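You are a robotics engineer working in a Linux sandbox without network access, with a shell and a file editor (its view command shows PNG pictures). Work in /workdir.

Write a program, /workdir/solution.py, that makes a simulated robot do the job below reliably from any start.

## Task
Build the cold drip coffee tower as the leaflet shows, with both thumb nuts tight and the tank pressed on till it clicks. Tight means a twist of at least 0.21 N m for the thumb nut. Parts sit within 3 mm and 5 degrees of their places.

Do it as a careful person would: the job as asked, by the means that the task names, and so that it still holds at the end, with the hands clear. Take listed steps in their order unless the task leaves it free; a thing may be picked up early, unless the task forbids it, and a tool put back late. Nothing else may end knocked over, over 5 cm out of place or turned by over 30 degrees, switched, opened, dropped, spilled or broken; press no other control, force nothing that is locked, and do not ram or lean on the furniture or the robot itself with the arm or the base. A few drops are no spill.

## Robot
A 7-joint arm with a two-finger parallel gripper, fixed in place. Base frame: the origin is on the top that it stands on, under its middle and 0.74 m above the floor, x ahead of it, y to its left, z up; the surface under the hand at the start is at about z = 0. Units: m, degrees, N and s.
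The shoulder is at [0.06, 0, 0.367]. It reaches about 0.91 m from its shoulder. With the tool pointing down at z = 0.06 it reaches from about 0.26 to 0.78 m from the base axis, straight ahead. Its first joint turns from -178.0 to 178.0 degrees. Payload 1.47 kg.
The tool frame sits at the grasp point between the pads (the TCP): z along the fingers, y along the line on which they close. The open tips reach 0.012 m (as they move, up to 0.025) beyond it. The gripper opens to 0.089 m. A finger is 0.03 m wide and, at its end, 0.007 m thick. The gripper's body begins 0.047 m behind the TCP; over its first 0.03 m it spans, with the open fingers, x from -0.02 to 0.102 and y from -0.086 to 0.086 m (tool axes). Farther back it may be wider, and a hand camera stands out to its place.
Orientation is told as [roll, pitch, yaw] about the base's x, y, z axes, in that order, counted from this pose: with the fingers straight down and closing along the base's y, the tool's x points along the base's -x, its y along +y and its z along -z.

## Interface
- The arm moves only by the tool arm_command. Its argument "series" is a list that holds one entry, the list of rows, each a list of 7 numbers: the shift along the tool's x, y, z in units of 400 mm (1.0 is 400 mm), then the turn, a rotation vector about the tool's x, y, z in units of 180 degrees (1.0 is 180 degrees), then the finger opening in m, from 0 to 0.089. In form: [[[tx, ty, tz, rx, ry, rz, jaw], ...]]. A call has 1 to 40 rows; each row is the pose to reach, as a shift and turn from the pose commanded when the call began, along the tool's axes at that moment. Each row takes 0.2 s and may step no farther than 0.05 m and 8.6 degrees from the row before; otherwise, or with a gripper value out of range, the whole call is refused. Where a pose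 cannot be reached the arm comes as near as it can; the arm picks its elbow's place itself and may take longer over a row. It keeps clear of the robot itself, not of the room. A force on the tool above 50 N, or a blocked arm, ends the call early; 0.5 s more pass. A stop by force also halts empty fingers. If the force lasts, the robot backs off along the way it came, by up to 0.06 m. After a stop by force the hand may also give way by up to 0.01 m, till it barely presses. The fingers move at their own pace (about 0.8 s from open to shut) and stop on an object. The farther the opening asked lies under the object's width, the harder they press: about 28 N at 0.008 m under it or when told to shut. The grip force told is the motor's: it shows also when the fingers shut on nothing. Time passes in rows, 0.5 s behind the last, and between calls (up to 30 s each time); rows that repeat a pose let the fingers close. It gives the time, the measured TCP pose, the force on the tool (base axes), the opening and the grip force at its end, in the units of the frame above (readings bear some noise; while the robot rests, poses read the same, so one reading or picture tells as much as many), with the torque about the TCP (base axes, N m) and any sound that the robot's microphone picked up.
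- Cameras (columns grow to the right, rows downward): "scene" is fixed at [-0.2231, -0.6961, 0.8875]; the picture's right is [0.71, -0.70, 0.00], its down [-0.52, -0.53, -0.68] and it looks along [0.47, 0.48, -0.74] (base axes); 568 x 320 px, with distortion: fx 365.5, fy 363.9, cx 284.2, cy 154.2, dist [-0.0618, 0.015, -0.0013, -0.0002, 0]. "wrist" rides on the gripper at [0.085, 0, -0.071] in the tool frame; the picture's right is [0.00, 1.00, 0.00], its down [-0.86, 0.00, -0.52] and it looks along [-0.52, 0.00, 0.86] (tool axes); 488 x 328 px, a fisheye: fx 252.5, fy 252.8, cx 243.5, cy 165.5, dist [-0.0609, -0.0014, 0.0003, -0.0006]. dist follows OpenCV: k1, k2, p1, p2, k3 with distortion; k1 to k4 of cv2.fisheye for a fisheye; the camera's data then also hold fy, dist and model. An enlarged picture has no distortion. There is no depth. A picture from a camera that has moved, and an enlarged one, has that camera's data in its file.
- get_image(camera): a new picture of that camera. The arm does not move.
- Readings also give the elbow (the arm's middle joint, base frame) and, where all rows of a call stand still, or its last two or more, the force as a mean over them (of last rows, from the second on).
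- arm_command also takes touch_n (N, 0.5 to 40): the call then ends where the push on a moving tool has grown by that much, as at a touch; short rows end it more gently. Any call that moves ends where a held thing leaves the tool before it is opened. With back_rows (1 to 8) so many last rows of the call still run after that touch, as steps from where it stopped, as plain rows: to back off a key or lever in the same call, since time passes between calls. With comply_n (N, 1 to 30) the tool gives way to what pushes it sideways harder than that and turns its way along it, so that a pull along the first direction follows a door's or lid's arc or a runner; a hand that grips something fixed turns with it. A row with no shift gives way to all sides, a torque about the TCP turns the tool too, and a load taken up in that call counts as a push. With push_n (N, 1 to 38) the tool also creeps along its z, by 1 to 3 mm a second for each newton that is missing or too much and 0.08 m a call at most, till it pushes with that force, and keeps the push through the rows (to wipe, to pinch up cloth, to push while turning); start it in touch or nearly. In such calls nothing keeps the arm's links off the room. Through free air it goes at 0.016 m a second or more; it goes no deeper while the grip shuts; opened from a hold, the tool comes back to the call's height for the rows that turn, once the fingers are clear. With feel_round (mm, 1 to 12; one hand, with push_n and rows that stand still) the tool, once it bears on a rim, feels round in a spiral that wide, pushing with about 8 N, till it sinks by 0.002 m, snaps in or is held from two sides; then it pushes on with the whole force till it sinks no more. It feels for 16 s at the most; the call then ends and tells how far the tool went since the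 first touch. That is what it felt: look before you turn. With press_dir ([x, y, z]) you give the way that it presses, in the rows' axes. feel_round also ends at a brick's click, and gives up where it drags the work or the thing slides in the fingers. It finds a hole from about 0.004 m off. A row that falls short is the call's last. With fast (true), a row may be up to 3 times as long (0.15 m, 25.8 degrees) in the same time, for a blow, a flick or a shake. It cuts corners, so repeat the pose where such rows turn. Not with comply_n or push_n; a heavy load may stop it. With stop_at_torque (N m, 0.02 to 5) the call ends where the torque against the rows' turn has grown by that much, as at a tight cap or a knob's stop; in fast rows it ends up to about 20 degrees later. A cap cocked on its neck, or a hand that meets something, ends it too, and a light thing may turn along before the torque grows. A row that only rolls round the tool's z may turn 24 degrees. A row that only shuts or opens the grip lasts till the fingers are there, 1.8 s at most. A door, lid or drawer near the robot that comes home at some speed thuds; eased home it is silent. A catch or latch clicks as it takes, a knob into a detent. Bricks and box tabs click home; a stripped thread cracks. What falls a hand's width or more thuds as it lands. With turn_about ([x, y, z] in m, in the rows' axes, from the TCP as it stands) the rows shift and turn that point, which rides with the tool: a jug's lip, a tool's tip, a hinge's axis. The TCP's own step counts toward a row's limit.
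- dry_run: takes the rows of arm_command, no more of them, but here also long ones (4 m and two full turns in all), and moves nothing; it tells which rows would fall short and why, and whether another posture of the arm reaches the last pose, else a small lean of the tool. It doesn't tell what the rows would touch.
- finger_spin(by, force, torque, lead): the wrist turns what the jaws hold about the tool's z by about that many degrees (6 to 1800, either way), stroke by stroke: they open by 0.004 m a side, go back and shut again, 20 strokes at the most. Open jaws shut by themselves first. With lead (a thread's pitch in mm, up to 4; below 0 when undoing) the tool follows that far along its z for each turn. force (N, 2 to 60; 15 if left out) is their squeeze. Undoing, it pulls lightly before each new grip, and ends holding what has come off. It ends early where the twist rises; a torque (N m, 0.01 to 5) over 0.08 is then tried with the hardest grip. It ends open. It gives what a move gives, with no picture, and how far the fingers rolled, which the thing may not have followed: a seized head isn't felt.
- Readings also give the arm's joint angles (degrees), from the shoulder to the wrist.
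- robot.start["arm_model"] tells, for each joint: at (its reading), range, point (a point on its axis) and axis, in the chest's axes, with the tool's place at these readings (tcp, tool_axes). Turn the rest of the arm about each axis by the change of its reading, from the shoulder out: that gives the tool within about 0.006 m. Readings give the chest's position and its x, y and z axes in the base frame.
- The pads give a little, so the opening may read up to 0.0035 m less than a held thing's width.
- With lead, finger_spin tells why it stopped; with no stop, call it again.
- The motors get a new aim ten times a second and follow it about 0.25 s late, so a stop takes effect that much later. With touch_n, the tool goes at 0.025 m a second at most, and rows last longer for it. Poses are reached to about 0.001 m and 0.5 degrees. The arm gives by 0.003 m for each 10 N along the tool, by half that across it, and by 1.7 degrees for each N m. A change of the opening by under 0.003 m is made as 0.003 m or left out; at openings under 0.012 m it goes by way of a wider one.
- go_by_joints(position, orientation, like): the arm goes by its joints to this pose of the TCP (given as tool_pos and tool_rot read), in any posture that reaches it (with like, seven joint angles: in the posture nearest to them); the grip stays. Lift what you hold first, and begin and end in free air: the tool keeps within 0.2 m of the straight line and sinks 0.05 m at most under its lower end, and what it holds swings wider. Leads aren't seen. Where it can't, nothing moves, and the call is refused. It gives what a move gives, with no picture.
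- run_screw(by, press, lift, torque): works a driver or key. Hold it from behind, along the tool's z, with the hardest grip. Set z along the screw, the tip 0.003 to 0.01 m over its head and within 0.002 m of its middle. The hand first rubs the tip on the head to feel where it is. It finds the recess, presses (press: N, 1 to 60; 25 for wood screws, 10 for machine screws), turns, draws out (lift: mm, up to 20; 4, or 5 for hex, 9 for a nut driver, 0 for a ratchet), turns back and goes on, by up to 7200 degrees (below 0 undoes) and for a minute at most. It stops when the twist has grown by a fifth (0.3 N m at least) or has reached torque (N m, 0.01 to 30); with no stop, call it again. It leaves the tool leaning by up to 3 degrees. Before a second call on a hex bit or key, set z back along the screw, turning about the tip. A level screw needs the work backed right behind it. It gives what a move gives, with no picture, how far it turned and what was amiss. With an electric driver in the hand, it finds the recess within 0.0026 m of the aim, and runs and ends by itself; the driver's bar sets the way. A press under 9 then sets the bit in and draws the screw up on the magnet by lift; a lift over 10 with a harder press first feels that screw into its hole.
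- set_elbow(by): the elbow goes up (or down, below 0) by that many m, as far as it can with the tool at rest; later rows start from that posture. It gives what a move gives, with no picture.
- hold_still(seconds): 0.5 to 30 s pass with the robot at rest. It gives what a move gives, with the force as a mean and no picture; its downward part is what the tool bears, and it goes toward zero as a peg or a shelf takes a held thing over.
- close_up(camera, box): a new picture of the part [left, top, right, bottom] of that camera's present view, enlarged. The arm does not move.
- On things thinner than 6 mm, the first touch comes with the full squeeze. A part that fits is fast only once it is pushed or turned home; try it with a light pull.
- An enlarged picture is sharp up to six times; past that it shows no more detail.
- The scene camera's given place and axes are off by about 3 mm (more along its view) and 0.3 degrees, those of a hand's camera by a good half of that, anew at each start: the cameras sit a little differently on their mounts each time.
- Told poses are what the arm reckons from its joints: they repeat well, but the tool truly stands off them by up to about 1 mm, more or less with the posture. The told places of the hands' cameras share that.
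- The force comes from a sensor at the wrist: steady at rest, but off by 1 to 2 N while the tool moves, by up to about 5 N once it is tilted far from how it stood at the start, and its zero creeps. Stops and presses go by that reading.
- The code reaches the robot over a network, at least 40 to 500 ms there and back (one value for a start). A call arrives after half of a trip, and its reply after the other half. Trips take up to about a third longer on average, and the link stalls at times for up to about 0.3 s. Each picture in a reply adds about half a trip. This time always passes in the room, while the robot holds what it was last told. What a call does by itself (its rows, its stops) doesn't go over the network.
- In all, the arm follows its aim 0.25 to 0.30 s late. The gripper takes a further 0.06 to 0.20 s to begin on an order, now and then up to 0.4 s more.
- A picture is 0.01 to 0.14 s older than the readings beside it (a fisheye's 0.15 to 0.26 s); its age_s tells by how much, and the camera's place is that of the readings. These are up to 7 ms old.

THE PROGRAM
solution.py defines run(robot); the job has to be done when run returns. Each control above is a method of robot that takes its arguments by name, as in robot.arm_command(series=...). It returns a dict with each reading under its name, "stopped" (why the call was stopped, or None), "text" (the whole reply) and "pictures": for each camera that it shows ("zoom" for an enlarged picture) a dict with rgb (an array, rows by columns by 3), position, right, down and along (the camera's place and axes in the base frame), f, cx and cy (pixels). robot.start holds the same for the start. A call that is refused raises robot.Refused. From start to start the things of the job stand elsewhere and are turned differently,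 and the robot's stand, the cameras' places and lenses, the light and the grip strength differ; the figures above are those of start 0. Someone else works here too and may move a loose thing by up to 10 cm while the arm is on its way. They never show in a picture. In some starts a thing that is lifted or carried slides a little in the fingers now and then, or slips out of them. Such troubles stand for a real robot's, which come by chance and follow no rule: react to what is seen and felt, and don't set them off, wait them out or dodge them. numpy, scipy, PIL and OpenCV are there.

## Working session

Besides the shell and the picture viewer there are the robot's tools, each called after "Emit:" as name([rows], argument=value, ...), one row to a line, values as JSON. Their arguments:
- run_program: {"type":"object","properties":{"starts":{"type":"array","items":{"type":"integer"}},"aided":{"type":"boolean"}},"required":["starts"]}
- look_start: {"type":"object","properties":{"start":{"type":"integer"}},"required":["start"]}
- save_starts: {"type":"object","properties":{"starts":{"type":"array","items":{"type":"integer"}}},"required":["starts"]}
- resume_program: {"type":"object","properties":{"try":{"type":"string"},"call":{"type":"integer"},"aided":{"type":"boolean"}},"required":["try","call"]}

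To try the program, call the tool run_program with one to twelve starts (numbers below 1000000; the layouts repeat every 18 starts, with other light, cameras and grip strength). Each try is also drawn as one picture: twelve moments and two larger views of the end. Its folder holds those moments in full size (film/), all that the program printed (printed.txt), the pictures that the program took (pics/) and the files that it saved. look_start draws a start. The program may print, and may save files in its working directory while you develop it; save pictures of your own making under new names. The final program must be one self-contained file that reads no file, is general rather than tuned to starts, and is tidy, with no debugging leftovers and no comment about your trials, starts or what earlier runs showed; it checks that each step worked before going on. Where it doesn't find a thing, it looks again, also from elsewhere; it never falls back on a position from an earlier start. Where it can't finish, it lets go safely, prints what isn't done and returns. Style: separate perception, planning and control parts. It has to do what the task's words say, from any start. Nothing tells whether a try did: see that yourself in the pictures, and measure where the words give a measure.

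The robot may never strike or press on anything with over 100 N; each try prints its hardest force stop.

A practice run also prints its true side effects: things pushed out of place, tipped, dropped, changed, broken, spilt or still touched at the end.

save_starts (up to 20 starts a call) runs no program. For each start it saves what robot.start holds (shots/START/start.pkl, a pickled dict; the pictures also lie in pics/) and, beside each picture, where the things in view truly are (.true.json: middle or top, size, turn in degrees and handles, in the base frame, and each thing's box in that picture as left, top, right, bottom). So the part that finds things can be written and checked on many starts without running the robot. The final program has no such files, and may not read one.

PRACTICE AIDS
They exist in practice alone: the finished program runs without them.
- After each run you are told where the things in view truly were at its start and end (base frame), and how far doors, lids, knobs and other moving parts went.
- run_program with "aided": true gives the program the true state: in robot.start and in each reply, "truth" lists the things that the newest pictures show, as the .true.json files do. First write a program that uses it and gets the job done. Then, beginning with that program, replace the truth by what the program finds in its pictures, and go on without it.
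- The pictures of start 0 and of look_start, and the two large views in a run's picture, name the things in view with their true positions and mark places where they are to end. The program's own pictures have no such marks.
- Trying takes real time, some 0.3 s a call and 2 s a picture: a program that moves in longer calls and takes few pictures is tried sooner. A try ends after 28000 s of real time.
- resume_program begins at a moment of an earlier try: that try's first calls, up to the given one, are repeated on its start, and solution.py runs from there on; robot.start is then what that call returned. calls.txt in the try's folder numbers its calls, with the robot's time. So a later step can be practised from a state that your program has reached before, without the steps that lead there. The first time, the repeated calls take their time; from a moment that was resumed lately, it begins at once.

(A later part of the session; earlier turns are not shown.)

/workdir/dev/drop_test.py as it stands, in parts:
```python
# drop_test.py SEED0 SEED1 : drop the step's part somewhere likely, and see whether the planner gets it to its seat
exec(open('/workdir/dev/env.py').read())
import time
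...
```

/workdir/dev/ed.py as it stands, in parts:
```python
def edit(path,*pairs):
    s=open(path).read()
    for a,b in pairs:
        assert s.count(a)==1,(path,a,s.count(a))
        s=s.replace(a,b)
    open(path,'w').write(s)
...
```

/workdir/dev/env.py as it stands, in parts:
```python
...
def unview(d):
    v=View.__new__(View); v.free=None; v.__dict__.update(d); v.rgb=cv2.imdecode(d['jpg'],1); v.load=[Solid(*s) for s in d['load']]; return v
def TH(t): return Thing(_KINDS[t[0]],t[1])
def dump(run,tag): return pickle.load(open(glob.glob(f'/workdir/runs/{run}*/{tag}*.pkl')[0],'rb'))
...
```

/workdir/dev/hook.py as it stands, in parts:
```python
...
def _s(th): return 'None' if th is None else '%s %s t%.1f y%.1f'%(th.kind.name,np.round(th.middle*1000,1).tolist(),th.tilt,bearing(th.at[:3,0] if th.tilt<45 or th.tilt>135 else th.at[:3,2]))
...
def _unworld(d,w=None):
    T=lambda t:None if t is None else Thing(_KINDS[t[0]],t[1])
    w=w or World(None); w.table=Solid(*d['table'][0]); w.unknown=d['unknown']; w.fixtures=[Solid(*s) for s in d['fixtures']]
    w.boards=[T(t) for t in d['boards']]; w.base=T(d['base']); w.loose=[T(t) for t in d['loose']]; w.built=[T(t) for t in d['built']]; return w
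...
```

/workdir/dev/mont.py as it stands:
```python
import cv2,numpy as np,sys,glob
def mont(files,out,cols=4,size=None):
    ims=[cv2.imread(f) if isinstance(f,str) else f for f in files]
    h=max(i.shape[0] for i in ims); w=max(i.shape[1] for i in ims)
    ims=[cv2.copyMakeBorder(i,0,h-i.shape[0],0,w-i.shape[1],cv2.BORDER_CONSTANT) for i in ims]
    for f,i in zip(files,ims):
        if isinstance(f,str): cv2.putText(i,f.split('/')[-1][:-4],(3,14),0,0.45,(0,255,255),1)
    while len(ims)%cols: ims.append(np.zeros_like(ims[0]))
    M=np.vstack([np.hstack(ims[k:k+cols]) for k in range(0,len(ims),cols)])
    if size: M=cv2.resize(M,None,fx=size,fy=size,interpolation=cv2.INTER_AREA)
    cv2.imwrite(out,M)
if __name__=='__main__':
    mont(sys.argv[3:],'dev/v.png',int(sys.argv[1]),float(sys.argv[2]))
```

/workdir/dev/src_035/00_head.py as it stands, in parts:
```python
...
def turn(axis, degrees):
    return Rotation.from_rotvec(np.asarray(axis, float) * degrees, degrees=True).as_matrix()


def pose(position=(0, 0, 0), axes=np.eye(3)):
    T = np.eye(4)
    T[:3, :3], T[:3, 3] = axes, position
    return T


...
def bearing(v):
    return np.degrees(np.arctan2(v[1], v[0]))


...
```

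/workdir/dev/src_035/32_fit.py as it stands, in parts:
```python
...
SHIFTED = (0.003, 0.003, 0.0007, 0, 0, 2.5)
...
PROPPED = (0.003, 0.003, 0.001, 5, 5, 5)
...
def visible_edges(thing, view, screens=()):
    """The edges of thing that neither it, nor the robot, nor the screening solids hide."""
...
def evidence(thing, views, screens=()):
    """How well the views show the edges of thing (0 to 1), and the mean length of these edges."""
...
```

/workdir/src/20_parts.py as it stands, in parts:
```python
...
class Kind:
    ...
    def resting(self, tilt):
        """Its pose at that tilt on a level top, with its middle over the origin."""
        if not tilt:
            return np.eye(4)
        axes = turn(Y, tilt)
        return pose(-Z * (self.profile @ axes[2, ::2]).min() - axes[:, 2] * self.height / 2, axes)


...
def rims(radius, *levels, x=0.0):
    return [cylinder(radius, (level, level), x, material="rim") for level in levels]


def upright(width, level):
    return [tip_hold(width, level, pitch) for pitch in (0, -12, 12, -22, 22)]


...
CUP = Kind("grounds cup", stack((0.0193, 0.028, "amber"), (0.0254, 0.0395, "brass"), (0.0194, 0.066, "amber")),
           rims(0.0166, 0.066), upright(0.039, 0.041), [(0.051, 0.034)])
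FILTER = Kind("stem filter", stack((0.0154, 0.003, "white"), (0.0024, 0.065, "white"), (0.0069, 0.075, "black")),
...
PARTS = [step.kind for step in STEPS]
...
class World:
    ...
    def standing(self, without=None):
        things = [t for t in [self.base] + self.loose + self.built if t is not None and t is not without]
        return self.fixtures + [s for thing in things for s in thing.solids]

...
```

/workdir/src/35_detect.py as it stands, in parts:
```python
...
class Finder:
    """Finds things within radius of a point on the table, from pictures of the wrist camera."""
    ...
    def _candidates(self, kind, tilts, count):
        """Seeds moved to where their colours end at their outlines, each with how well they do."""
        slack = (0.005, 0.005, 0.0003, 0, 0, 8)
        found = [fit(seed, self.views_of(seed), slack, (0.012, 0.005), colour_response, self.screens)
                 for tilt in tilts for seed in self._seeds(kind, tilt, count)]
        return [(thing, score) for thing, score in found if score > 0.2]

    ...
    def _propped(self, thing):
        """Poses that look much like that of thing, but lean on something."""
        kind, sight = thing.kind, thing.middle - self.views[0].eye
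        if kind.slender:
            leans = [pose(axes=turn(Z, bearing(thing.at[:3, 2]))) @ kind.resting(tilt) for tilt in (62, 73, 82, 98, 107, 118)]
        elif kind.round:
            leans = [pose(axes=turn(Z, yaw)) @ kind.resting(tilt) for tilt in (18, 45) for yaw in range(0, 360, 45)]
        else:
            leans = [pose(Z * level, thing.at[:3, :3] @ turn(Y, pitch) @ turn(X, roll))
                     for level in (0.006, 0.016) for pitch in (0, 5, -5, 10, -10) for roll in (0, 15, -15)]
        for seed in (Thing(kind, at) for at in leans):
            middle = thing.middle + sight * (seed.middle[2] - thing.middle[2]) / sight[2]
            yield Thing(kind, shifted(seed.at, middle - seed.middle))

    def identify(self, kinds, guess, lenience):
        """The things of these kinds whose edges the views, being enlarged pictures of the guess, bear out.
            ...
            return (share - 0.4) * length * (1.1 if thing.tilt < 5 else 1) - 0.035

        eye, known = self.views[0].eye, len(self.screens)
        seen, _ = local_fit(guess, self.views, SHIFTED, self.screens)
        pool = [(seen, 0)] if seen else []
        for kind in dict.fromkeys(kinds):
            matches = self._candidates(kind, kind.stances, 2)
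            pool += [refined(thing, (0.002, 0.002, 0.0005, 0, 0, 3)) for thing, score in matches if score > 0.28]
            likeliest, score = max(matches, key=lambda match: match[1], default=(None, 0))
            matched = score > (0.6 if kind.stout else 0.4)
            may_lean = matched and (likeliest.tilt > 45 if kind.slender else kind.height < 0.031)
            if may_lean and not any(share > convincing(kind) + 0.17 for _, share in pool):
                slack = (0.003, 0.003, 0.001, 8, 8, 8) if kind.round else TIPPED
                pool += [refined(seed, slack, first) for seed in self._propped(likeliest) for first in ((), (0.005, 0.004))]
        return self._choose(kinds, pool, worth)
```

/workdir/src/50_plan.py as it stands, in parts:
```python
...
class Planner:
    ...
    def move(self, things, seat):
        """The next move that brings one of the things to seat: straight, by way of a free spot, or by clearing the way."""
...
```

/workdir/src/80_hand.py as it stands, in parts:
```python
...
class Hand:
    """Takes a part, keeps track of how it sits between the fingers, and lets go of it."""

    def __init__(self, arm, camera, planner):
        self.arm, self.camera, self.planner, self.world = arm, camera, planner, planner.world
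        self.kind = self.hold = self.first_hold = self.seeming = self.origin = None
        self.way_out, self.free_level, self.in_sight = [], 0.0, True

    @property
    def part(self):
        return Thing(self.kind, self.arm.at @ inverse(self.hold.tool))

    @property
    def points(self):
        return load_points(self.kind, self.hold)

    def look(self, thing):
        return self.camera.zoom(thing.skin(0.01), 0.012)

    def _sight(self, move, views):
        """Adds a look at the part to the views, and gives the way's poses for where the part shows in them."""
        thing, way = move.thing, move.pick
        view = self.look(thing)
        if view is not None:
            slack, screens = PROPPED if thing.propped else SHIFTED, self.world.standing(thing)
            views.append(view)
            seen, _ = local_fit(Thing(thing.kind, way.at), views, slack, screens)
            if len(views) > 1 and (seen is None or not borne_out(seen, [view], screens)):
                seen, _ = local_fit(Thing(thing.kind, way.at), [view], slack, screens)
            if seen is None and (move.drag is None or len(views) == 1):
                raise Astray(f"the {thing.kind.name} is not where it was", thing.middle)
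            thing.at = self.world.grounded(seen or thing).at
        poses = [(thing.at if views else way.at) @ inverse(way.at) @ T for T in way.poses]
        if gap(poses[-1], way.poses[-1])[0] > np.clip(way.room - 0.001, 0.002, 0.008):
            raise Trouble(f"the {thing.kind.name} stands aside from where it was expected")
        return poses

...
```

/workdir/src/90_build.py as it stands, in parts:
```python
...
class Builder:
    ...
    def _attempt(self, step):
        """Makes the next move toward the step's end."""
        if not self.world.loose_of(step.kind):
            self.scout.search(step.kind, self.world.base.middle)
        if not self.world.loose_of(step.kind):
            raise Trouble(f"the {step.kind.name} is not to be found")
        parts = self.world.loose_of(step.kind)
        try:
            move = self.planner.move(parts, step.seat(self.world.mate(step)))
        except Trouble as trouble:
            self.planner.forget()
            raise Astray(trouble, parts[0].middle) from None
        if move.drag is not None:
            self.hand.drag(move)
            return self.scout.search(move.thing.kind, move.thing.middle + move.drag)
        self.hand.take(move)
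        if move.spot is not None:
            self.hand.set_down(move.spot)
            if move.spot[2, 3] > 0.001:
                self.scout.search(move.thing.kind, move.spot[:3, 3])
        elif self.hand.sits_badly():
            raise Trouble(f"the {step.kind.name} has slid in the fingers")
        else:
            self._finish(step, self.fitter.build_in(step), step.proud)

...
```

```bash
cd /workdir; grep -E "^#" runs/037_start180/log.txt | sed -n '/STEP 4/,$p' | cut -c1-200 | awk 'NR<=75'; 
```

```text
# === STEP 4 grounds cup call 341
# move 0.1s grounds cup [306.6, -649.4, 33.0] t0.0 y-0.0 hold 0 room 18.9 spot None
# d103 _sight w1.30 ev0.96 len0.49 d [0.3, 0.1, -0.1] 0.0deg grounds cup [306.9, -649.3, 32.9] t0.0 y105.0  TRUE [('grounds cup', [0.306, -0.65, 0.033], 0)]
# d104 _sight w1.33 ev0.95 len0.50 d [0.5, 0.1, -0.2] 0.0deg grounds cup [307.1, -649.3, 32.8] t0.0 y105.0  TRUE [('grounds cup', [0.306, -0.65, 0.033], 0)]
# d105 _gripped w1.38 ev0.93 len0.36 d [0.3, 0.0, -0.0] 0.0deg grounds cup [307.7, -649.2, 33.0] t0.0 y105.0  TRUE [('grounds cup', [0.307, -0.649, 0.033], 0)]
# d106 tipped w1.40 ev0.94 len0.37 d [-0.0, 0.3, -0.1] 0.7deg grounds cup [307.7, -648.9, 32.9] t0.7 y105.0  TRUE [('grounds cup', [0.307, -0.649, 0.033], 0)]
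# d107 tipped w1.40 ev0.94 len0.36 d [-0.0, 0.3, 12.9] 0.7deg grounds cup [307.7, -648.9, 32.9] t0.7 y105.0  TRUE [('grounds cup', [0.307, -0.649, 0.033], 0)]
# d108 _fit_held w1.35 ev0.90 len0.36 d [0.0, 0.0, 0.0] 0.0deg grounds cup [308.2, -649.4, 153.2] t0.0 y105.0  TRUE [('grounds cup', [0.307, -0.649, 0.153], 0)]
# d109 tipped w1.36 ev0.90 len0.37 d [-0.0, 0.2, -0.1] 0.6deg grounds cup [308.2, -649.2, 153.1] t0.6 y105.0  TRUE [('grounds cup', [0.307, -0.649, 0.153], 0)]
# d110 tipped w1.36 ev0.90 len0.36 d [-0.0, 0.2, 12.9] 0.6deg grounds cup [308.2, -649.2, 153.1] t0.6 y105.0  TRUE [('grounds cup', [0.307, -0.649, 0.153], 0)]
# d111 _fit_held w1.36 ev0.90 len0.37 d [0.0, 0.0, -0.0] 0.0deg grounds cup [308.2, -649.1, 153.0] t0.7 y105.0  TRUE [('grounds cup', [0.307, -0.649, 0.153], 0)]
# in hand [-0.5, 0.0, 65.0] [0.0, -0.004, -1.0]
# FORCED DROP grounds cup [386.2, -393.8, 332.8] t4.3 y129.1
# !! _swing Trouble forced drop
# !! travel Trouble forced drop
# RECOVER Trouble forced drop
# guess 1.2s 2 False tank [359.2, -490.6, 27.7] t90.0 y160.6; grounds cup [332.5, -231.0, 33.0] t0.0 y0.0 d112
# d113 identify 1.1s [359.0, -491.0, 28.0] tank [358.9, -490.4, 26.4] t90.0 y160.7 ev0.00
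# d114 identify 3.1s [332.0, -231.0, 33.0] 
# guess 0.4s 1 False grounds cup [356.9, -218.9, 33.0] t0.0 y0.0 d115
# d116 identify 3.3s [357.0, -219.0, 33.0] 
# guess 1.1s 1 True grounds cup [343.3, -218.0, 25.9] t78.0 y25.2 d117
# d118 identify 3.1s [343.0, -218.0, 26.0] 
# long shots 1.4s grounds cup [377.8, -153.7, 47.9] t78.0 y95.1
# d119 identify 1.4s [378.0, -154.0, 48.0] 
# guess 0.1s 3 False something [341.4, -228.4, 5.0] t0.0 y-0.0 d120
# d121 identify 3.2s [341.0, -228.0, 5.0] 
# guess 1.0s 1 False grounds cup [284.7, -98.2, 55.0] t0.0 y-0.0 d122
# d123 identify 1.5s [285.0, -98.0, 55.0] 
# guess 1.0s 1 False grounds cup [331.0, -230.1, 33.0] t0.0 y-0.0 d124
# d125 identify 2.9s [331.0, -230.0, 33.0] 
# guess 2.0s 1 True grounds cup [342.8, -220.7, 25.8] t78.0 y20.2 d126
# d127 identify 2.9s [343.0, -221.0, 26.0] 
# long shots 3.2s 
# guess 0.5s 3 False something [318.1, -220.8, 5.0] t0.0 y0.0; something [345.2, -231.0, 5.0] t0.0 y-0.0; something [5.2, 191.2, 5.0] t0.0 y0.0 
# d128 identify 3.2s [318.0, -221.0, 5.0] 
# d129 identify 2.8s [345.0, -231.0, 5.0] 
# !! travel Trouble there is no free way for the arm
# guess 1.1s 1 False grounds cup [354.0, -213.9, 33.0] t0.0 y0.0 d130
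# d131 identify 3.5s [354.0, -214.0, 33.0] 
# guess 1.0s 1 False grounds cup [327.8, -225.8, 33.0] t0.0 y0.0 d132
# d133 identify 2.1s [328.0, -226.0, 33.0] 
# guess 2.2s 1 True grounds cup [343.9, -222.3, 26.0] t78.0 y16.0 d134
# d135 identify 2.0s [344.0, -222.0, 26.0] 
# long shots 3.7s 
# guess 0.6s 3 False something [313.6, -228.3, 5.0] t0.0 y0.0 d136
# d137 identify 1.9s [314.0, -228.0, 5.0] 
# guess 0.4s 1 False grounds cup [331.7, -230.1, 33.0] t0.0 y-0.0 d138
# d139 identify 3.3s [332.0, -230.0, 33.0] 
# guess 0.3s 1 False grounds cup [341.0, -217.2, 33.0] t0.0 y0.0 d140
# d141 identify 3.4s [341.0, -217.0, 33.0] 
# guess 1.3s 1 True grounds cup [343.5, -224.5, 25.9] t78.0 y17.4 d142
# d143 identify 3.7s [343.0, -225.0, 26.0] 
# long shots 2.2s 
# guess 0.3s 3 False something [348.6, -213.5, 5.0] t0.0 y0.0; something [311.1, -238.6, 5.0] t0.0 y-0.0; something [357.1, -239.5, 5.0] t0.0 y0.0 
# d144 identify 3.4s [311.0, -239.0, 5.0] grounds cup [344.1, -220.7, 25.9] t78.0 y22.6 ev0.00
# d145 identify 1.3s [349.0, -214.0, 5.0] 
# d146 identify 0.8s [357.0, -239.0, 5.0] 
# move 4.5s grounds cup [344.1, -220.7, 25.9] t78.0 y22.6 hold F51/33 room 8.7 spot grounds cup [280.0, -340.0, 33.0] t0.0 y32.9
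# d147 _sight w1.07 ev0.69 len0.39 d [-1.0, -0.3, -2.8] 5.1deg grounds cup [343.1, -220.9, 23.0] t82.6 y24.7  TRUE [('grounds cup', [0.341, -0.222, 0.026], 90)]
# d148 _sight w1.13 ev0.73 len0.42 d [-1.8, 0.1, -3.6] 6.9deg grounds cup [342.3, -220.5, 22.3] t84.5 y25.2  TRUE [('grounds cup', [0.341, -0.222, 0.026], 90)]
# d149 _gripped w1.09 ev0.76 len0.36 d [-0.3, 0.6, 0.0] 0.5deg grounds cup [342.2, -220.3, 22.3] t84.5 y24.6  TRUE [('grounds cup', [0.341, -0.222, 0.026], 90)]
# d150 tipped w1.14 ev0.80 len0.36 d [-0.2, -0.3, 0.2] 1.2deg grounds cup [341.9, -220.6, 22.6] t85.6 y24.9  TRUE [('grounds cup', [0.341, -0.222, 0.026], 90)]
# d151 tipped REJECT ev0.54 len0.37 d [0.0, 0.0, 0.0] 0.0deg grounds cup [342.2, -220.3, 9.3] t84.5 y24.6  TRUE [('grounds cup', [0.341, -0.222, 0.026], 90)]
# d152 _fit_held w0.97 ev0.75 len0.36 d [0.3, -0.7, -0.2] 0.0deg grounds cup [355.9, -214.4, 141.3] t84.5 y24.6  TRUE [('grounds cup', [0.354, -0.215, 0.145], 90)]
# d153 tipped w1.07 ev0.85 len0.36 d [-0.6, -0.7, -1.1] 2.5deg grounds cup [354.9, -214.3, 140.4] t86.9 y25.3  TRUE [('grounds cup', [0.354, -0.215, 0.145], 90)]
# d154 tipped REJECT ev0.47 len0.37 d [0.0, 0.0, 0.0] 0.0deg grounds cup [355.5, -213.6, 128.5] t84.5 y24.6  TRUE [('grounds cup', [0.354, -0.215, 0.145], 90)]
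# d155 _fit_held w1.02 ev0.80 len0.36 d [0.2, -0.7, -0.2] 0.0deg grounds cup [355.5, -214.6, 141.5] t85.6 y25.0  TRUE [('grounds cup', [0.354, -0.215, 0.145], 90)]
# in hand [17.9, 0.0, 44.8] [-0.743, -0.01, -0.669]
# d156 _fit_held w0.81 ev0.70 len0.36 d [0.3, 0.5, 0.0] 0.0deg grounds cup [281.4, -339.8, 153.0] t0.2 y152.6  TRUE [('grounds cup', [0.283, -0.342, 0.153], 175)]
# d157 tipped w1.02 ev0.90 len0.36 d [-0.4, 0.1, -0.9] 2.6deg grounds cup [280.7, -340.2, 152.1] t2.6 y152.6  TRUE [('grounds cup', [0.283, -0.342, 0.153], 175)]
# d158 tipped w0.99 ev0.87 len0.36 d [-0.4, 0.1, 12.1] 3.3deg grounds cup [280.7, -340.2, 152.1] t3.3 y152.6  TRUE [('grounds cup', [0.283, -0.342, 0.153], 175)]
# d159 _fit_held w0.94 ev0.83 len0.36 d [0.3, 0.7, -0.2] 0.0deg grounds cup [281.4, -340.4, 152.6] t1.2 y152.6  TRUE [('grounds cup', [0.283, -0.342, 0.153], 175)]
# in hand [17.8, -0.6, 44.8] [-0.743, -0.01, -0.669]
# move 0.1s grounds cup [280.0, -340.0, 33.0] t0.0 y152.9 hold 0 room 60.0 spot None
```

```bash
cd /workdir; grep -E "^#" runs/037_start178/log.txt | grep -n -E "FORCED|identify|guess|RECOVER|STEP" | cut -c1-230 | sed -n '20,70p'; cat src/75_scout.py
```

```text
24:# d017 identify 6.8s [76.0, 364.0, 25.0] wide-hole shelf [76.9, 364.5, 24.7] t2.9 y67.2 ev0.00
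25:# === STEP 0 long sleeve call 104
46:# === STEP 1 long sleeve call 142
67:# === STEP 2 carafe call 183
105:# === STEP 3 wide-hole shelf call 251
133:# === STEP 4 grounds cup call 317
140:# FORCED DROP grounds cup [387.5, 46.3, 152.8] t0.0 y-165.0
141:# RECOVER Trouble forced drop
142:# guess 0.3s 1 False grounds cup [280.1, 191.2, 55.0] t0.0 y0.0 d104
143:# d105 identify 1.4s [280.0, 191.0, 55.0] 
144:# guess 0.4s 1 False grounds cup [391.7, 86.6, 33.0] t0.0 y-0.0 d106
145:# d107 identify 2.0s [392.0, 87.0, 33.0] 
146:# guess 1.2s 1 True grounds cup [391.1, 106.7, 33.0] t180.0 y180.0 d108
147:# d109 identify 7.8s [391.0, 107.0, 33.0] 
149:# d110 identify 6.4s [397.0, 98.0, 26.0] 
150:# guess 0.3s 3 False something [399.2, 75.7, 5.0] t0.0 y-0.0; something [404.4, 102.5, 5.0] t0.0 y-0.0 d111
151:# d112 identify 2.7s [399.0, 76.0, 5.0] 
152:# d113 identify 3.0s [404.0, 102.0, 5.0] 
153:# guess 1.0s 1 False grounds cup [397.4, 87.7, 33.0] t0.0 y-0.0 d114
154:# d115 identify 3.1s [397.0, 88.0, 33.0] 
155:# guess 0.9s 1 False grounds cup [391.0, 105.1, 33.0] t0.0 y-0.0 d116
156:# d117 identify 4.4s [391.0, 105.0, 33.0] 
157:# guess 1.9s 1 True grounds cup [429.8, 141.8, 55.0] t180.0 y-180.0 d118
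158:# d119 identify 1.5s [430.0, 142.0, 55.0] 
160:# guess 0.5s 3 False something [22.3, 188.4, 5.0] t0.0 y0.0; something [51.1, 171.4, 5.0] t0.0 y-0.0; something [388.2, 67.5, 5.0] t0.0 y-0.0 
161:# d120 identify 1.6s [388.0, 68.0, 5.0] 
162:# d121 identify 0.7s [51.0, 171.0, 5.0] 
163:# d122 identify 0.7s [22.0, 188.0, 5.0] 
164:# guess 1.1s 1 False grounds cup [391.1, 89.4, 33.0] t0.0 y-0.0 d123
165:# d124 identify 6.5s [391.0, 89.0, 33.0] 
166:# guess 1.1s 1 False  d125
167:# guess 2.4s 1 True grounds cup [381.3, 203.1, 47.9] t78.0 y-86.7 d126
168:# d127 identify 4.7s [381.0, 203.0, 48.0] 
170:# guess 0.6s 3 False something [18.3, 178.2, 5.0] t0.0 y-0.0; something [49.6, 167.5, 5.0] t0.0 y0.0; something [-25.2, 174.6, 5.0] t0.0 y-0.0 
171:# d128 identify 0.9s [50.0, 168.0, 5.0] 
172:# d129 identify 0.9s [18.0, 178.0, 5.0] 
173:# d130 identify 0.9s [-25.0, 175.0, 5.0] 
174:# guess 0.4s 1 False  d131
175:# guess 0.4s 1 False  d132
176:# guess 1.4s 1 True grounds cup [392.2, 96.8, 25.9] t78.0 y96.0 d133
177:# d134 identify 4.2s [392.0, 97.0, 26.0] 
179:# d135 identify 2.0s [299.0, 123.0, 48.0] 
180:# guess 0.2s 3 False something [387.6, 63.2, 5.0] t0.0 y0.0 d136
181:# d137 identify 1.9s [388.0, 63.0, 5.0] 
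182:# guess 1.1s 1 False grounds cup [312.1, 207.8, 55.0] t0.0 y0.0 d138
183:# d139 identify 1.4s [312.0, 208.0, 55.0] 
184:# guess 1.0s 1 False grounds cup [338.1, 210.1, 55.0] t0.0 y0.0 d140
185:# d141 identify 4.3s [338.0, 210.0, 55.0] 
186:# guess 2.2s 1 True grounds cup [389.8, 97.0, 25.8] t78.0 y100.0 d142
187:# d143 identify 6.9s [390.0, 97.0, 26.0] 
189:# guess 0.5s 3 False something [83.7, 106.7, 5.0] t0.0 y-0.0; something [396.3, 76.8, 5.0] t0.0 y0.0; something [107.4, -79.4, 5.0] t0.0 y0.0 


# ======================================================================================
# Control: looking about
# ======================================================================================

class Scout:
    """Takes the camera about with an empty hand, and enters what it finds into the world."""

    def __init__(self, arm, camera, planner):
        self.arm, self.camera, self.planner, self.world = arm, camera, planner, planner.world
        self.sides, self.vain_searches = itertools.cycle((70, -70, 0, 135, -135)), 0

    def visit(self, joints):
        """Goes to that posture, and tells whether it got there."""
        if joints is None:
            return False
        try:
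            self.arm.set_jaw(OPEN)
            self.arm.travel(joints, hand_points(OPEN)[::3])
        except Trouble:
            return False
        return True

    def _find_table(self):
        """Finds the table in the first pictures, or else in new ones from higher up."""
        robot = self.arm.robot
        pictures = robot.start["pictures"]
        for _ in range(3):
            self.world.table = find_table([View(pictures["scene"]), View(pictures["wrist"], self.arm.opening)])
            if self.world.table is not None:
                return
            self.arm.rise(self.arm.aim[2, 3] + 0.06)
            self.arm.rest()
            pictures = {name: robot.get_image(camera=name)["pictures"][name] for name in ("scene", "wrist")}
        raise Trouble("the table is not in view")

    def _pictures(self, postures):
        postures = sorted((joints for joints in postures if joints is not None), key=lambda q: q[0] + q[2])
        return [self.camera.whole() for joints in postures if self.visit(joints)]

    def _survey(self, spin):
        """Pictures of the whole table."""
        depth, width, _ = self.world.table.half
        spots = [apply(self.world.table.at, (u * depth, v * width, 0.02))
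                 for u in (-0.45, 0.4) for v in (-0.72, -0.36, 0, 0.36, 0.72)]
        outward = [(spot - SHOULDER) * (1, 1, 0) for spot in spots]
        spots = [spot - out + unit(out) * np.clip(np.linalg.norm(out), 0.2, 0.72) for spot, out in zip(spots, outward)]
        return self._pictures(self.planner.vantage(spot, 0.45, spin) for spot in spots)

    def _finder(self, views, ruled_out=()):
        return Finder(self.world, views, self.world.table.at[:3, 3], 1.0, ruled_out)

    def _find_leaflet(self, views):
        for foot in self._finder(views).guess([LEAFLET_FOOT]):
            facing = pose(axes=turn(Z, 180 * (foot.at[:3, 1] @ self.world.table.at[:3, 0] < 0)))
            leaflet = fit(Thing(LEAFLET, foot.at @ facing), views, (0.01, 0.01, 0.0005, 0.2, 0.2, 3), (0.025, 0.01, 0.005))[0]
            self.world.fixtures = leaflet.solids + [s.moved(leaflet.at) for s in LEAFLET_PROP]

    def _calibrate(self):
        """Looks at the base from four sides, which shows how the camera sits on the hand."""
        base, looks = self.world.base, []
        yaws = [bearing(base.at[:3, 0]) + 45 + 90 * k for k in range(4)]
        for yaw in sorted(yaws, key=lambda yaw: wrap(180 + bearing(base.middle - SHOULDER) - yaw)):
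            if self.visit(self.planner.posture(pose(base.at[:3, 3] + Z * 0.31, tool_axes(yaw)), hand_points(OPEN)[::3])):
                views = [self.camera.zoom(apply(base.at, (x, 0, ROD_TOP)), 0.02) for x in (-ROD_X, ROD_X)]
                views += [self.camera.zoom(apply(base.at, Z * PLATE_TOP), 0.06), self.camera.whole()]
                looks.append([view for view in views if view is not None])
        if len(looks) < 2:
            raise Trouble("the base cannot be looked at from enough sides")
        self.camera.error, self.world.base = calibrate(base, looks)

    def explore(self):
        """Finds the table, the leaflet, the base, the boards and the parts."""
        self._find_table()
        self.arm.rise(0.36)
        views = []
        for spin in (0, 90, -90):
            views += self._survey(spin)
            self.camera.learn_tint(views)
            self._find_leaflet(views)
            self.world.base = next(iter(self._finder(views).guess([BASE])), None)
            if self.world.fixtures and self.world.base:
                break
        else:
            raise Trouble("the base or the leaflet is not to be seen")
        self.world.unknown = 0.09
        self._calibrate()
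        views = [view.mount(self.camera.error) for view in views]
        self.world.boards = self._finder(views).guess([PEG_BOARD, RACK])
        self._sift(views, self.world.table.at[:3, 3], 1.0)
        self._search_table(lambda missing: missing)
        self._turn_peg_board()

    def _turn_peg_board(self):
        """The pegs are on the side where the long sleeves stand."""
        for board in self.world.boards:
            sides = [apply(inverse(board.at), thing.middle)[1] for thing in self.world.loose_of(LONG_SLEEVE)]
            if board.kind is PEG_BOARD and sum(sides) < 0:
                board.at = board.at @ pose(axes=turn(Z, 180))

    def _inspect(self, guesses, spin):
        """Looks closely at each guess, and enters the parts that are truly there."""
        def screens(guess):
            return STAND + self.world.standing() + [s for other in guesses if other is not guess for s in other.solids]

        def peak(guess):
            return guess.middle + Z * 0.002

        unbuilt, lenience = list(dict.fromkeys(PARTS[len(self.world.built):])), min(0.2 * self.vain_searches, 0.5)
        waiting = sorted(guesses, key=lambda guess: bearing(guess.middle - SHOULDER))
        while waiting:
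            first = waiting.pop(0)
            joints = self.planner.vantage(peak(first), 0.36, spin, screens(first))
            if not self.visit(joints if joints is not None else self.planner.vantage(peak(first), 0.42, spin)):
                continue
            others = [guess for guess in waiting if self.camera.shows_well(guess, screens(guess))]
            for guess in [first] + others:
                view = self.camera.zoom(guess.skin(0.02), 0.03)
                if view is not None:
                    self.world.admit(Finder(self.world, [view], guess.middle, 0.035).identify(unbuilt, guess, lenience))
            waiting = [guess for guess in waiting if guess not in others]

    def _sift(self, views, around, radius, spin=0):
        """Inspects the spots where the views suggest a missing part, the likeliest first."""
        ruled_out = []
        for suggest in (Finder.guess, Finder.guess, partial(Finder.guess, toppled=True), Finder.long_shots, Finder.oddments):
            if not self.world.missing() or not views:
                break
            guesses = suggest(Finder(self.world, views, around, radius, ruled_out), self.world.missing())
            self._inspect(guesses, spin)
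            ruled_out += [guess.middle for guess in guesses]

    def _search_table(self, wanted):
        """Surveys the table from other sides as long as wanted(missing kinds) holds."""
        for _ in range(2):
            if wanted(self.world.missing()):
                spin = next(self.sides)
                self._sift(self._survey(spin), self.world.table.at[:3, 3], 1.0, spin)

    def search(self, kind, around):
        """Takes stock again round a point where a part went astray; if it is not there, on the whole table.

        Each search in vain makes the next one more lenient."""
        around = around * (1, 1, 0)
        self.world.loose = [t for t in self.world.loose if np.linalg.norm((t.middle - around)[:2]) > 0.12]
        views = self._pictures(self.planner.vantage(around, 0.42, spin) for spin in (0, 90, -90))
        self._sift(views, around, 0.25)
        self._search_table(lambda missing: kind in missing)
        self.vain_searches = 0 if self.world.loose_of(kind) else self.vain_searches + 1

    def views_round(self, thing):
        """Enlarged pictures of a part on the tower, from two sides."""
        top = apply(thing.at, Z * (thing.kind.height + 0.002))
        screens = [s for s in self.world.standing() if s.distance(top) > 0.005]
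        return [self.camera.zoom(thing.skin(0.01), 0.02) for spin in (-45, 45)
                if self.visit(self.planner.vantage(top, 0.48, spin, screens))]

    def find_tower(self):
        """Finds the base again after it has been shifted."""
        base, unknown = self.world.base, self.world.unknown
        self.world.unknown = World.unknown
        views = self._pictures(self.planner.vantage(base.at[:3, 3], 0.52, spin) for spin in (0, 90, -90))
        self.world.unknown = unknown
        for guess in Finder(replace(self.world, base=None, built=[]), views, base.at[:3, 3], 0.2).guess([BASE]):
            guess.at = guess.at @ pose(axes=turn(Z, 180 * (guess.at[:3, 0] @ base.at[:3, 0] < 0)))
            self.world.move_tower(fit(guess, views, SHIFTED, (0.008, 0.003))[0].at)
```

```bash
cd /workdir; export OMP_NUM_THREADS=1 OPENBLAS_NUM_THREADS=1; grep -E "^#" runs/037_start180/log.txt | sed -n '/STEP 4/,$p' | cut -c1-200 | awk 'NR>75 && NR<=100'; cat > /tmp/v1.py <<'E'
exec(open('/workdir/dev/env.py').read())
ims=[]
for run,tag in [('037_start180','d103'),('037_start180','d104'),('037_start180','d144'),('037_start180','d148'),('037_start180','d160'),('037_start180','d161'),('037_start178','d107'),('037_start178','d134')]:
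    d=dump(run,tag); v=unview(d['views'][-1])
    im=(255*(v.rgb[...,::-1]/255.)**0.7).astype('u1'); im=cv2.resize(im,(400,int(400*im.shape[0]/im.shape[1]))); c=np.zeros((340,400,3),'u1'); c[:min(340,im.shape[0])]=im[:340]; cv2.putText(c,run[-3:]+tag,(3,14),0,0.5,(0,0,255),1); ims.append(c)
cv2.imwrite('/workdir/dev/v.png',np.vstack([np.hstack(ims[:4]),np.hstack(ims[4:])]))
print(CUP.stances,[ (k.name,k.stances) for k in dict.fromkeys(PARTS)])
E
python3 /tmp/v1.py
```

```text
# d160 _sight w1.13 ev0.79 len0.48 d [7.1, -4.5, -1.3] 0.0deg grounds cup [287.1, -344.5, 31.7] t0.0 y122.9  TRUE [('grounds cup', [0.283, -0.343, 0.035], 175)]
# RECOVER Trouble the grounds cup stands aside from where it was expected
# move 0.1s grounds cup [287.1, -344.5, 33.0] t0.0 y122.9 hold 0 room 60.0 spot None
# d161 _sight w1.14 ev0.79 len0.49 d [-0.1, 0.0, -1.1] 0.0deg grounds cup [287.0, -344.4, 31.9] t0.0 y122.9  TRUE [('grounds cup', [0.283, -0.343, 0.035], 175)]
# d162 _sight w1.17 ev0.79 len0.50 d [-0.2, 0.2, -1.6] 0.0deg grounds cup [286.9, -344.2, 31.4] t0.0 y122.9  TRUE [('grounds cup', [0.283, -0.343, 0.035], 175)]
# d163 _gripped REJECT ev0.35 len0.36 d [0.0, 0.0, 0.0] 0.0deg grounds cup [287.3, -344.0, 33.0] t0.0 y122.9  TRUE [('grounds cup', [0.287, -0.344, 0.033], 180)]
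# d164 tipped w1.14 ev0.73 len0.36 d [0.5, -0.3, -0.9] 1.3deg grounds cup [287.7, -344.3, 32.1] t1.3 y122.9  TRUE [('grounds cup', [0.287, -0.344, 0.033], 180)]
# d165 tipped w1.15 ev0.73 len0.36 d [0.3, -0.2, 11.8] 1.2deg grounds cup [287.6, -344.2, 31.8] t1.2 y122.9  TRUE [('grounds cup', [0.287, -0.344, 0.033], 180)]
# d166 _fit_held REJECT ev0.34 len0.36 d [0.0, 0.0, 0.0] 0.0deg grounds cup [287.2, -344.1, 152.9] t0.0 y122.9  TRUE [('grounds cup', [0.287, -0.344, 0.153], 180)]
# d167 tipped w1.14 ev0.73 len0.36 d [0.4, -0.3, -0.9] 1.4deg grounds cup [287.5, -344.4, 152.0] t1.4 y122.9  TRUE [('grounds cup', [0.287, -0.344, 0.153], 180)]
# d168 tipped REJECT ev0.41 len0.41 d [0.0, 0.0, 0.0] 0.0deg grounds cup [287.2, -344.1, 139.9] t0.0 y122.9  TRUE [('grounds cup', [0.287, -0.344, 0.153], 180)]
# d169 _fit_held w1.14 ev0.73 len0.36 d [-0.0, 0.0, 0.0] 0.0deg grounds cup [287.6, -344.4, 152.1] t1.3 y122.9  TRUE [('grounds cup', [0.287, -0.344, 0.153], 180)]
# in hand [-1.3, -0.1, 66.1] [0.024, -0.001, -1.0]
# d170 _sight_seat w1.10 ev0.92 len0.47 d [-1.0, 0.2, -0.9] 0.2deg wide-hole shelf [288.9, -135.2, 131.4] t0.0 y6.3  TRUE [('drip tower base', [0.288, -0.135, 0.122], 0), ('wide hole shelf', [0.289, -
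# d171 _fit_held w0.96 ev0.70 len0.36 d [0.0, 0.0, -0.0] 0.0deg grounds cup [306.6, -98.8, 306.0] t0.1 y156.3  TRUE [('grounds cup', [0.306, -0.099, 0.307], 179)]
# d172 tipped w0.96 ev0.71 len0.36 d [0.0, 0.0, -0.1] 0.1deg grounds cup [306.6, -98.8, 305.9] t0.1 y156.3  TRUE [('grounds cup', [0.306, -0.099, 0.307], 179)]
# d173 tipped REJECT ev0.45 len0.42 d [0.0, 0.0, 0.0] 0.0deg grounds cup [306.6, -98.8, 293.0] t0.1 y156.3  TRUE [('grounds cup', [0.306, -0.099, 0.307], 179)]
# d174 _fit_held w0.96 ev0.70 len0.36 d [-0.0, -0.0, 0.0] 0.0deg grounds cup [306.7, -98.9, 306.0] t0.1 y156.3  TRUE [('grounds cup', [0.306, -0.099, 0.307], 179)]
# in hand [-1.3, -0.1, 66.1] [0.024, -0.001, -1.0]
# insert True [0.6, -0.4, 2.1]
# d175 sits_right w1.00 ev0.80 len0.40 d [0.5, -0.1, 0.8] 0.8deg grounds cup [289.5, -135.4, 142.2] t0.8 y6.3  TRUE [('wide hole shelf', [0.289, -0.136, 0.132], 0), ('grounds cup', [0.289, -0.136, 0.1
# d176 sits_right w1.00 ev0.80 len0.40 d [0.6, -0.1, 0.8] 0.7deg grounds cup [289.6, -135.4, 142.2] t0.7 y6.3  TRUE [('wide hole shelf', [0.289, -0.136, 0.132], 0), ('grounds cup', [0.289, -0.136, 0.1
# === STEP 5 stem filter call 578
# move 0.1s stem filter [264.5, -515.3, 38.0] t0.0 y-0.0 hold 0 room 60.0 spot None
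# d177 _sight w1.43 ev0.98 len0.34 d [-0.6, 0.3, -0.3] 0.0deg stem filter [263.8, -515.0, 37.7] t0.0 y105.0  TRUE [('stem filter', [0.263, -0.515, 0.038], 0)]
[0, 180, 78] [('long sleeve', [0, 90]), ('carafe', [0, 180, 90]), ('wide-hole shelf', [0]), ('grounds cup', [0, 180, 78]), ('stem filter', [0, 97]), ('short sleeve', [0, 90]), ('small-hole shelf', [0]), ('collar', [0, 90]), ('thumb nut', [0, 90, 180]), ('drip valve', [0, 68, 146]), ('tank', [0, 90, 180]), ('lid', [0, 180, 140])]
```

View /workdir/dev/v.png

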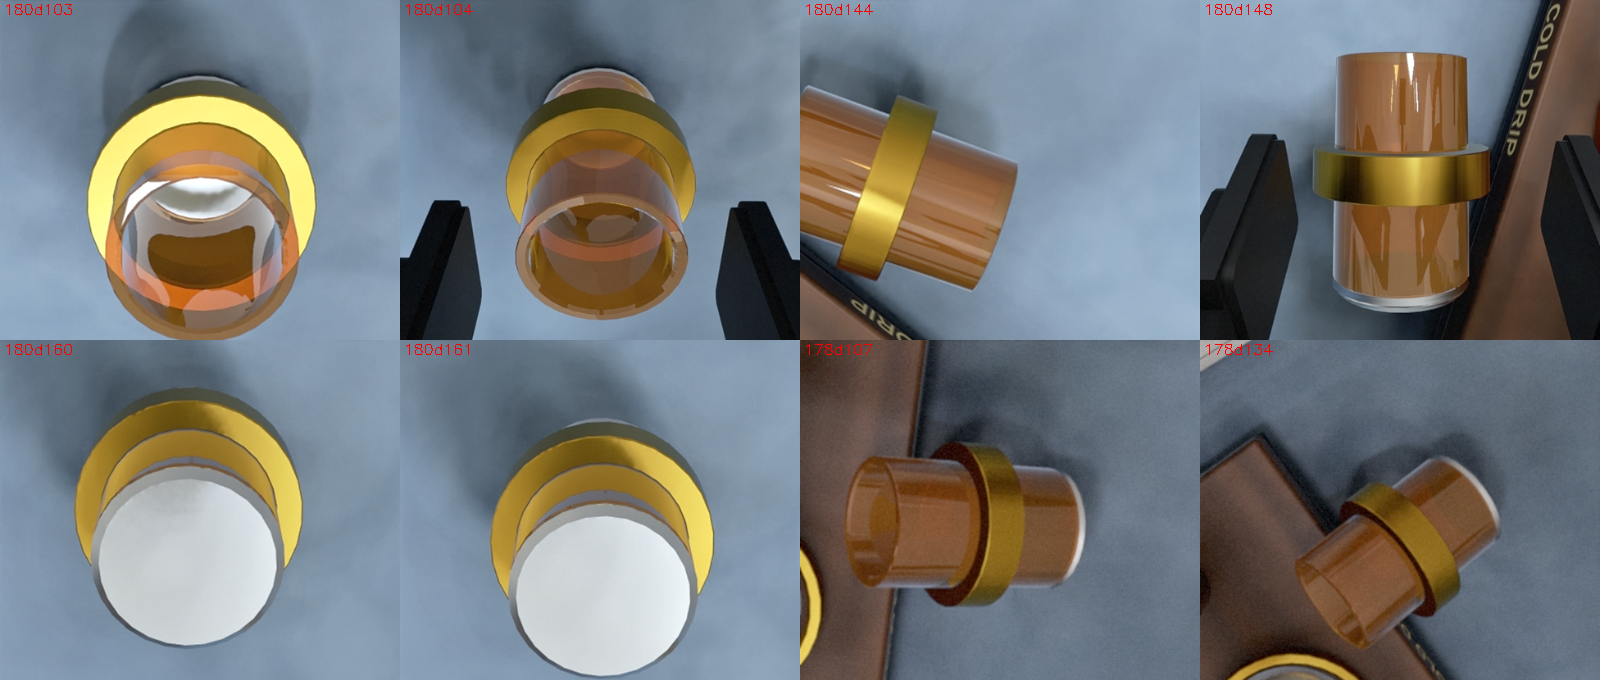

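```bash
cd /workdir; export OMP_NUM_THREADS=1 OPENBLAS_NUM_THREADS=1; cp -r src dev/src_037
cat > /tmp/e1.py <<'E'
exec(open('/workdir/dev/ed.py').read())
edit('/workdir/src/35_detect.py',
('''        """Poses that look much like that of thing, but lean on something."""
        kind, sight = thing.kind, thing.middle - self.views[0].eye
        if kind.slender:
            leans = [pose(axes=turn(Z, bearing(thing.at[:3, 2]))) @ kind.resting(tilt) for tilt in (62, 73, 82, 98, 107, 118)]
''','''        """Poses that look much like that of thing, but lean on something or have its ends swapped."""
        kind, sight = thing.kind, thing.middle - self.views[0].eye
        if kind.tall:
            leans = [pose(axes=turn(Z, bearing(thing.at[:3, 2]) + yaw)) @ kind.resting(tilt)
                     for yaw in ((0,) if kind.slender else (0, 180)) for tilt in (62, 73, 82, 90, 98, 107, 118)]
'''),
('''            likeliest, score = max(matches, key=lambda match: match[1], default=(None, 0))
            matched = score > (0.6 if kind.stout else 0.4)
            may_lean = matched and (likeliest.tilt > 45 if kind.slender else kind.height < 0.031)
            if may_lean and not''','''            best = max((score for _, score in matches), default=0)
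            lying = [match for match in matches if not kind.tall or 45 < match[0].tilt < 160 and match[1] > 0.85 * best]
            likeliest, score = max(lying, key=lambda match: match[1], default=(None, 0))
            if score > (0.55 if kind.stout else 0.4) and not'''))
edit('/workdir/src/20_parts.py',
('''    @property
    def slender(self):''','''    @property
    def tall(self):
        return self.height > 0.031

    @property
    def slender(self):'''),
('''           rims(0.0166, 0.066), upright(0.039, 0.041)''','''           rims(0.0166, 0.066), upright(0.039, 0.041)'''))
edit('/workdir/src/90_build.py',
('''            if move.spot[2, 3] > 0.001:''','''            if move.spot[2, 3] > 0.001 or move.thing.tilt > 45 and not step.kind.rolls:'''))
edit('/workdir/src/80_hand.py',
('''        view = self.look(thing)
        if view is not None:
            slack, screens = PROPPED if thing.propped else SHIFTED, self.world.standing(thing)
''','''        view, slack, screens = self.look(thing), PROPPED if thing.propped else SHIFTED, self.world.standing(thing)
        if view is not None and len(visible_edges(thing, view, screens).points) > 24:
'''))
E
python3 /tmp/e1.py
cat > /tmp/t1.py <<'E'
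exec(open('/workdir/dev/env.py').read())
import time,sys
run=sys.argv[1]
for tag in sys.argv[2:]:
    d=dump(run,tag); w=_unworld(d['args'][0]); vs=[unview(v) for v in d['views']]
    f=Finder(w,vs,d['args'][1],d['args'][2]); t=time.process_time()
    ms=f._candidates(CUP,CUP.stances,2)
    r=f.identify(list(dict.fromkeys(PARTS[len(w.built):])),TH(d['guess']),0.0)
    print(run,tag,'%.1fs'%(time.process_time()-t),[(round(m.tilt),round(s,2)) for m,s in ms],[_s(x)+' ev%.2f'%evidence(x,vs)[0] for x in r],flush=True)
E
python3 /tmp/t1.py 037_start180 d114 d116 d118 d125 d127 d143 d144 > /tmp/a.txt 2>&1 &
python3 /tmp/t1.py 037_start178 d107 d109 d110 d115 d134 d143; wait; cat /tmp/a.txt; grep -E "^#" runs/037_start187/log.txt | grep -E "_sight.*collar|not close" | cut -c1-200 | tail -22
```

```text
037_start178 d107 3.5s [(0, np.float64(0.26)), (180, np.float64(0.26)), (78, np.float64(0.4)), (78, np.float64(0.25))] []
037_start178 d109 10.9s [(0, np.float64(0.23)), (180, np.float64(0.22)), (78, np.float64(0.5)), (78, np.float64(0.23))] []
037_start178 d110 10.8s [(0, np.float64(0.23)), (78, np.float64(0.5)), (78, np.float64(0.24))] []
037_start178 d115 4.8s [(0, np.float64(0.4)), (180, np.float64(0.4)), (78, np.float64(0.33))] []
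037_start178 d134 6.2s [(0, np.float64(0.24)), (78, np.float64(0.51)), (78, np.float64(0.21))] []
037_start178 d143 10.2s [(0, np.float64(0.24)), (180, np.float64(0.25)), (78, np.float64(0.51)), (78, np.float64(0.21))] []
037_start180 d114 5.4s [(0, np.float64(0.33)), (0, np.float64(0.26)), (180, np.float64(0.32)), (180, np.float64(0.28)), (78, np.float64(0.75))] ['grounds cup [341.9, -221.4, 25.1] t91.1 y-154.2 ev0.87']
037_start180 d116 5.1s [(0, np.float64(0.33)), (0, np.float64(0.26)), (180, np.float64(0.32)), (180, np.float64(0.27)), (78, np.float64(0.75))] ['grounds cup [341.4, -221.5, 25.3] t89.7 y-154.0 ev0.88']
037_start180 d118 6.7s [(0, np.float64(0.34)), (0, np.float64(0.26)), (180, np.float64(0.34)), (180, np.float64(0.25)), (78, np.float64(0.78))] ['grounds cup [341.5, -221.6, 25.0] t90.0 y-153.8 ev0.85']
037_start180 d125 5.0s [(0, np.float64(0.32)), (0, np.float64(0.35)), (180, np.float64(0.31)), (180, np.float64(0.35)), (78, np.float64(0.61))] ['grounds cup [341.8, -222.3, 24.5] t89.6 y-154.0 ev0.87']
037_start180 d127 6.8s [(0, np.float64(0.32)), (0, np.float64(0.35)), (180, np.float64(0.33)), (180, np.float64(0.36)), (78, np.float64(0.61))] ['grounds cup [341.5, -222.8, 24.5] t89.8 y-154.6 ev0.86']
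037_start180 d143 6.6s [(0, np.float64(0.34)), (0, np.float64(0.25)), (180, np.float64(0.34)), (180, np.float64(0.25)), (78, np.float64(0.77))] ['grounds cup [341.5, -221.8, 25.1] t90.1 y-154.0 ev0.85']
037_start180 d144 4.3s [(0, np.float64(0.26)), (180, np.float64(0.27)), (78, np.float64(0.76))] ['grounds cup [341.8, -221.6, 24.2] t90.4 y-154.1 ev0.95']
# d186 _sight w1.46 ev0.99 len0.16 d [1.0, 1.1, -1.1] 0.0deg collar [548.0, 181.4, 2.9] t0.0 y-165.0  TRUE [('rod collar', [0.55, 0.181, 0.004], 0)]
# d187 _sight w1.41 ev0.96 len0.16 d [0.7, 1.1, -1.7] 0.0deg collar [547.7, 181.4, 2.3] t0.0 y-165.0  TRUE [('rod collar', [0.55, 0.181, 0.004], 0)]
# d203 _sight w1.47 ev0.98 len0.16 d [0.4, 1.0, -2.5] 0.0deg collar [841.0, 73.7, 1.5] t0.0 y30.0  TRUE [('rod collar', [0.844, 0.072, 0.004], 0)]
# d204 _sight w1.43 ev0.95 len0.16 d [0.4, 0.9, -2.4] 0.0deg collar [841.0, 73.6, 1.6] t0.0 y30.0  TRUE [('rod collar', [0.844, 0.072, 0.004], 0)]
# RECOVER Astray the fingers did not close on the collar
# d207 _sight w1.46 ev0.97 len0.16 d [-0.3, 0.8, -0.9] 0.0deg collar [843.5, 75.8, 3.1] t0.0 y-15.0  TRUE [('rod collar', [0.847, 0.074, 0.004], 0)]
# d208 _sight w1.46 ev0.97 len0.16 d [0.7, 0.5, -2.8] 0.0deg collar [844.5, 75.5, 1.2] t0.0 y-15.0  TRUE [('rod collar', [0.847, 0.074, 0.004], 0)]
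# RECOVER Astray the fingers did not close on the collar
# d211 _sight w1.46 ev0.98 len0.15 d [0.5, 0.7, -1.7] 0.0deg collar [848.2, 78.2, 2.3] t0.0 y-180.0  TRUE [('rod collar', [0.851, 0.077, 0.004], 0)]
# d212 _sight w1.44 ev0.98 len0.15 d [0.4, 0.7, -2.4] 0.0deg collar [848.1, 78.2, 1.6] t0.0 y-180.0  TRUE [('rod collar', [0.851, 0.077, 0.004], 0)]
# RECOVER Astray the fingers did not close on the collar
# d215 _sight w1.45 ev0.97 len0.16 d [-0.8, -0.3, -0.7] 0.0deg collar [852.3, 77.0, 3.3] t0.0 y30.0  TRUE [('rod collar', [0.856, 0.076, 0.004], 0)]
# d216 _sight w1.46 ev0.97 len0.16 d [0.3, 0.4, -2.8] 0.0deg collar [853.4, 77.7, 1.2] t0.0 y30.0  TRUE [('rod collar', [0.856, 0.076, 0.004], 0)]
# RECOVER Astray the fingers did not close on the collar
# d219 _sight w1.46 ev0.97 len0.16 d [-0.7, 1.6, -0.8] 0.0deg collar [857.3, 80.2, 3.2] t0.0 y-15.0  TRUE [('rod collar', [0.861, 0.078, 0.004], 0)]
# d220 _sight w1.47 ev0.97 len0.16 d [0.8, 1.2, -3.3] 0.0deg collar [858.8, 79.8, 0.7] t0.0 y-15.0  TRUE [('rod collar', [0.861, 0.078, 0.004], 0)]
# d231 _sight w1.47 ev0.98 len0.16 d [-0.3, 0.2, -1.4] 0.0deg collar [599.7, 260.2, 2.6] t0.0 y-154.3  TRUE [('rod collar', [0.602, 0.26, 0.004], 0)]
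# d232 _sight w1.33 ev0.89 len0.16 d [-0.7, 0.0, -2.4] 0.0deg collar [599.3, 260.0, 1.6] t0.0 y-154.3  TRUE [('rod collar', [0.602, 0.26, 0.004], 0)]
```

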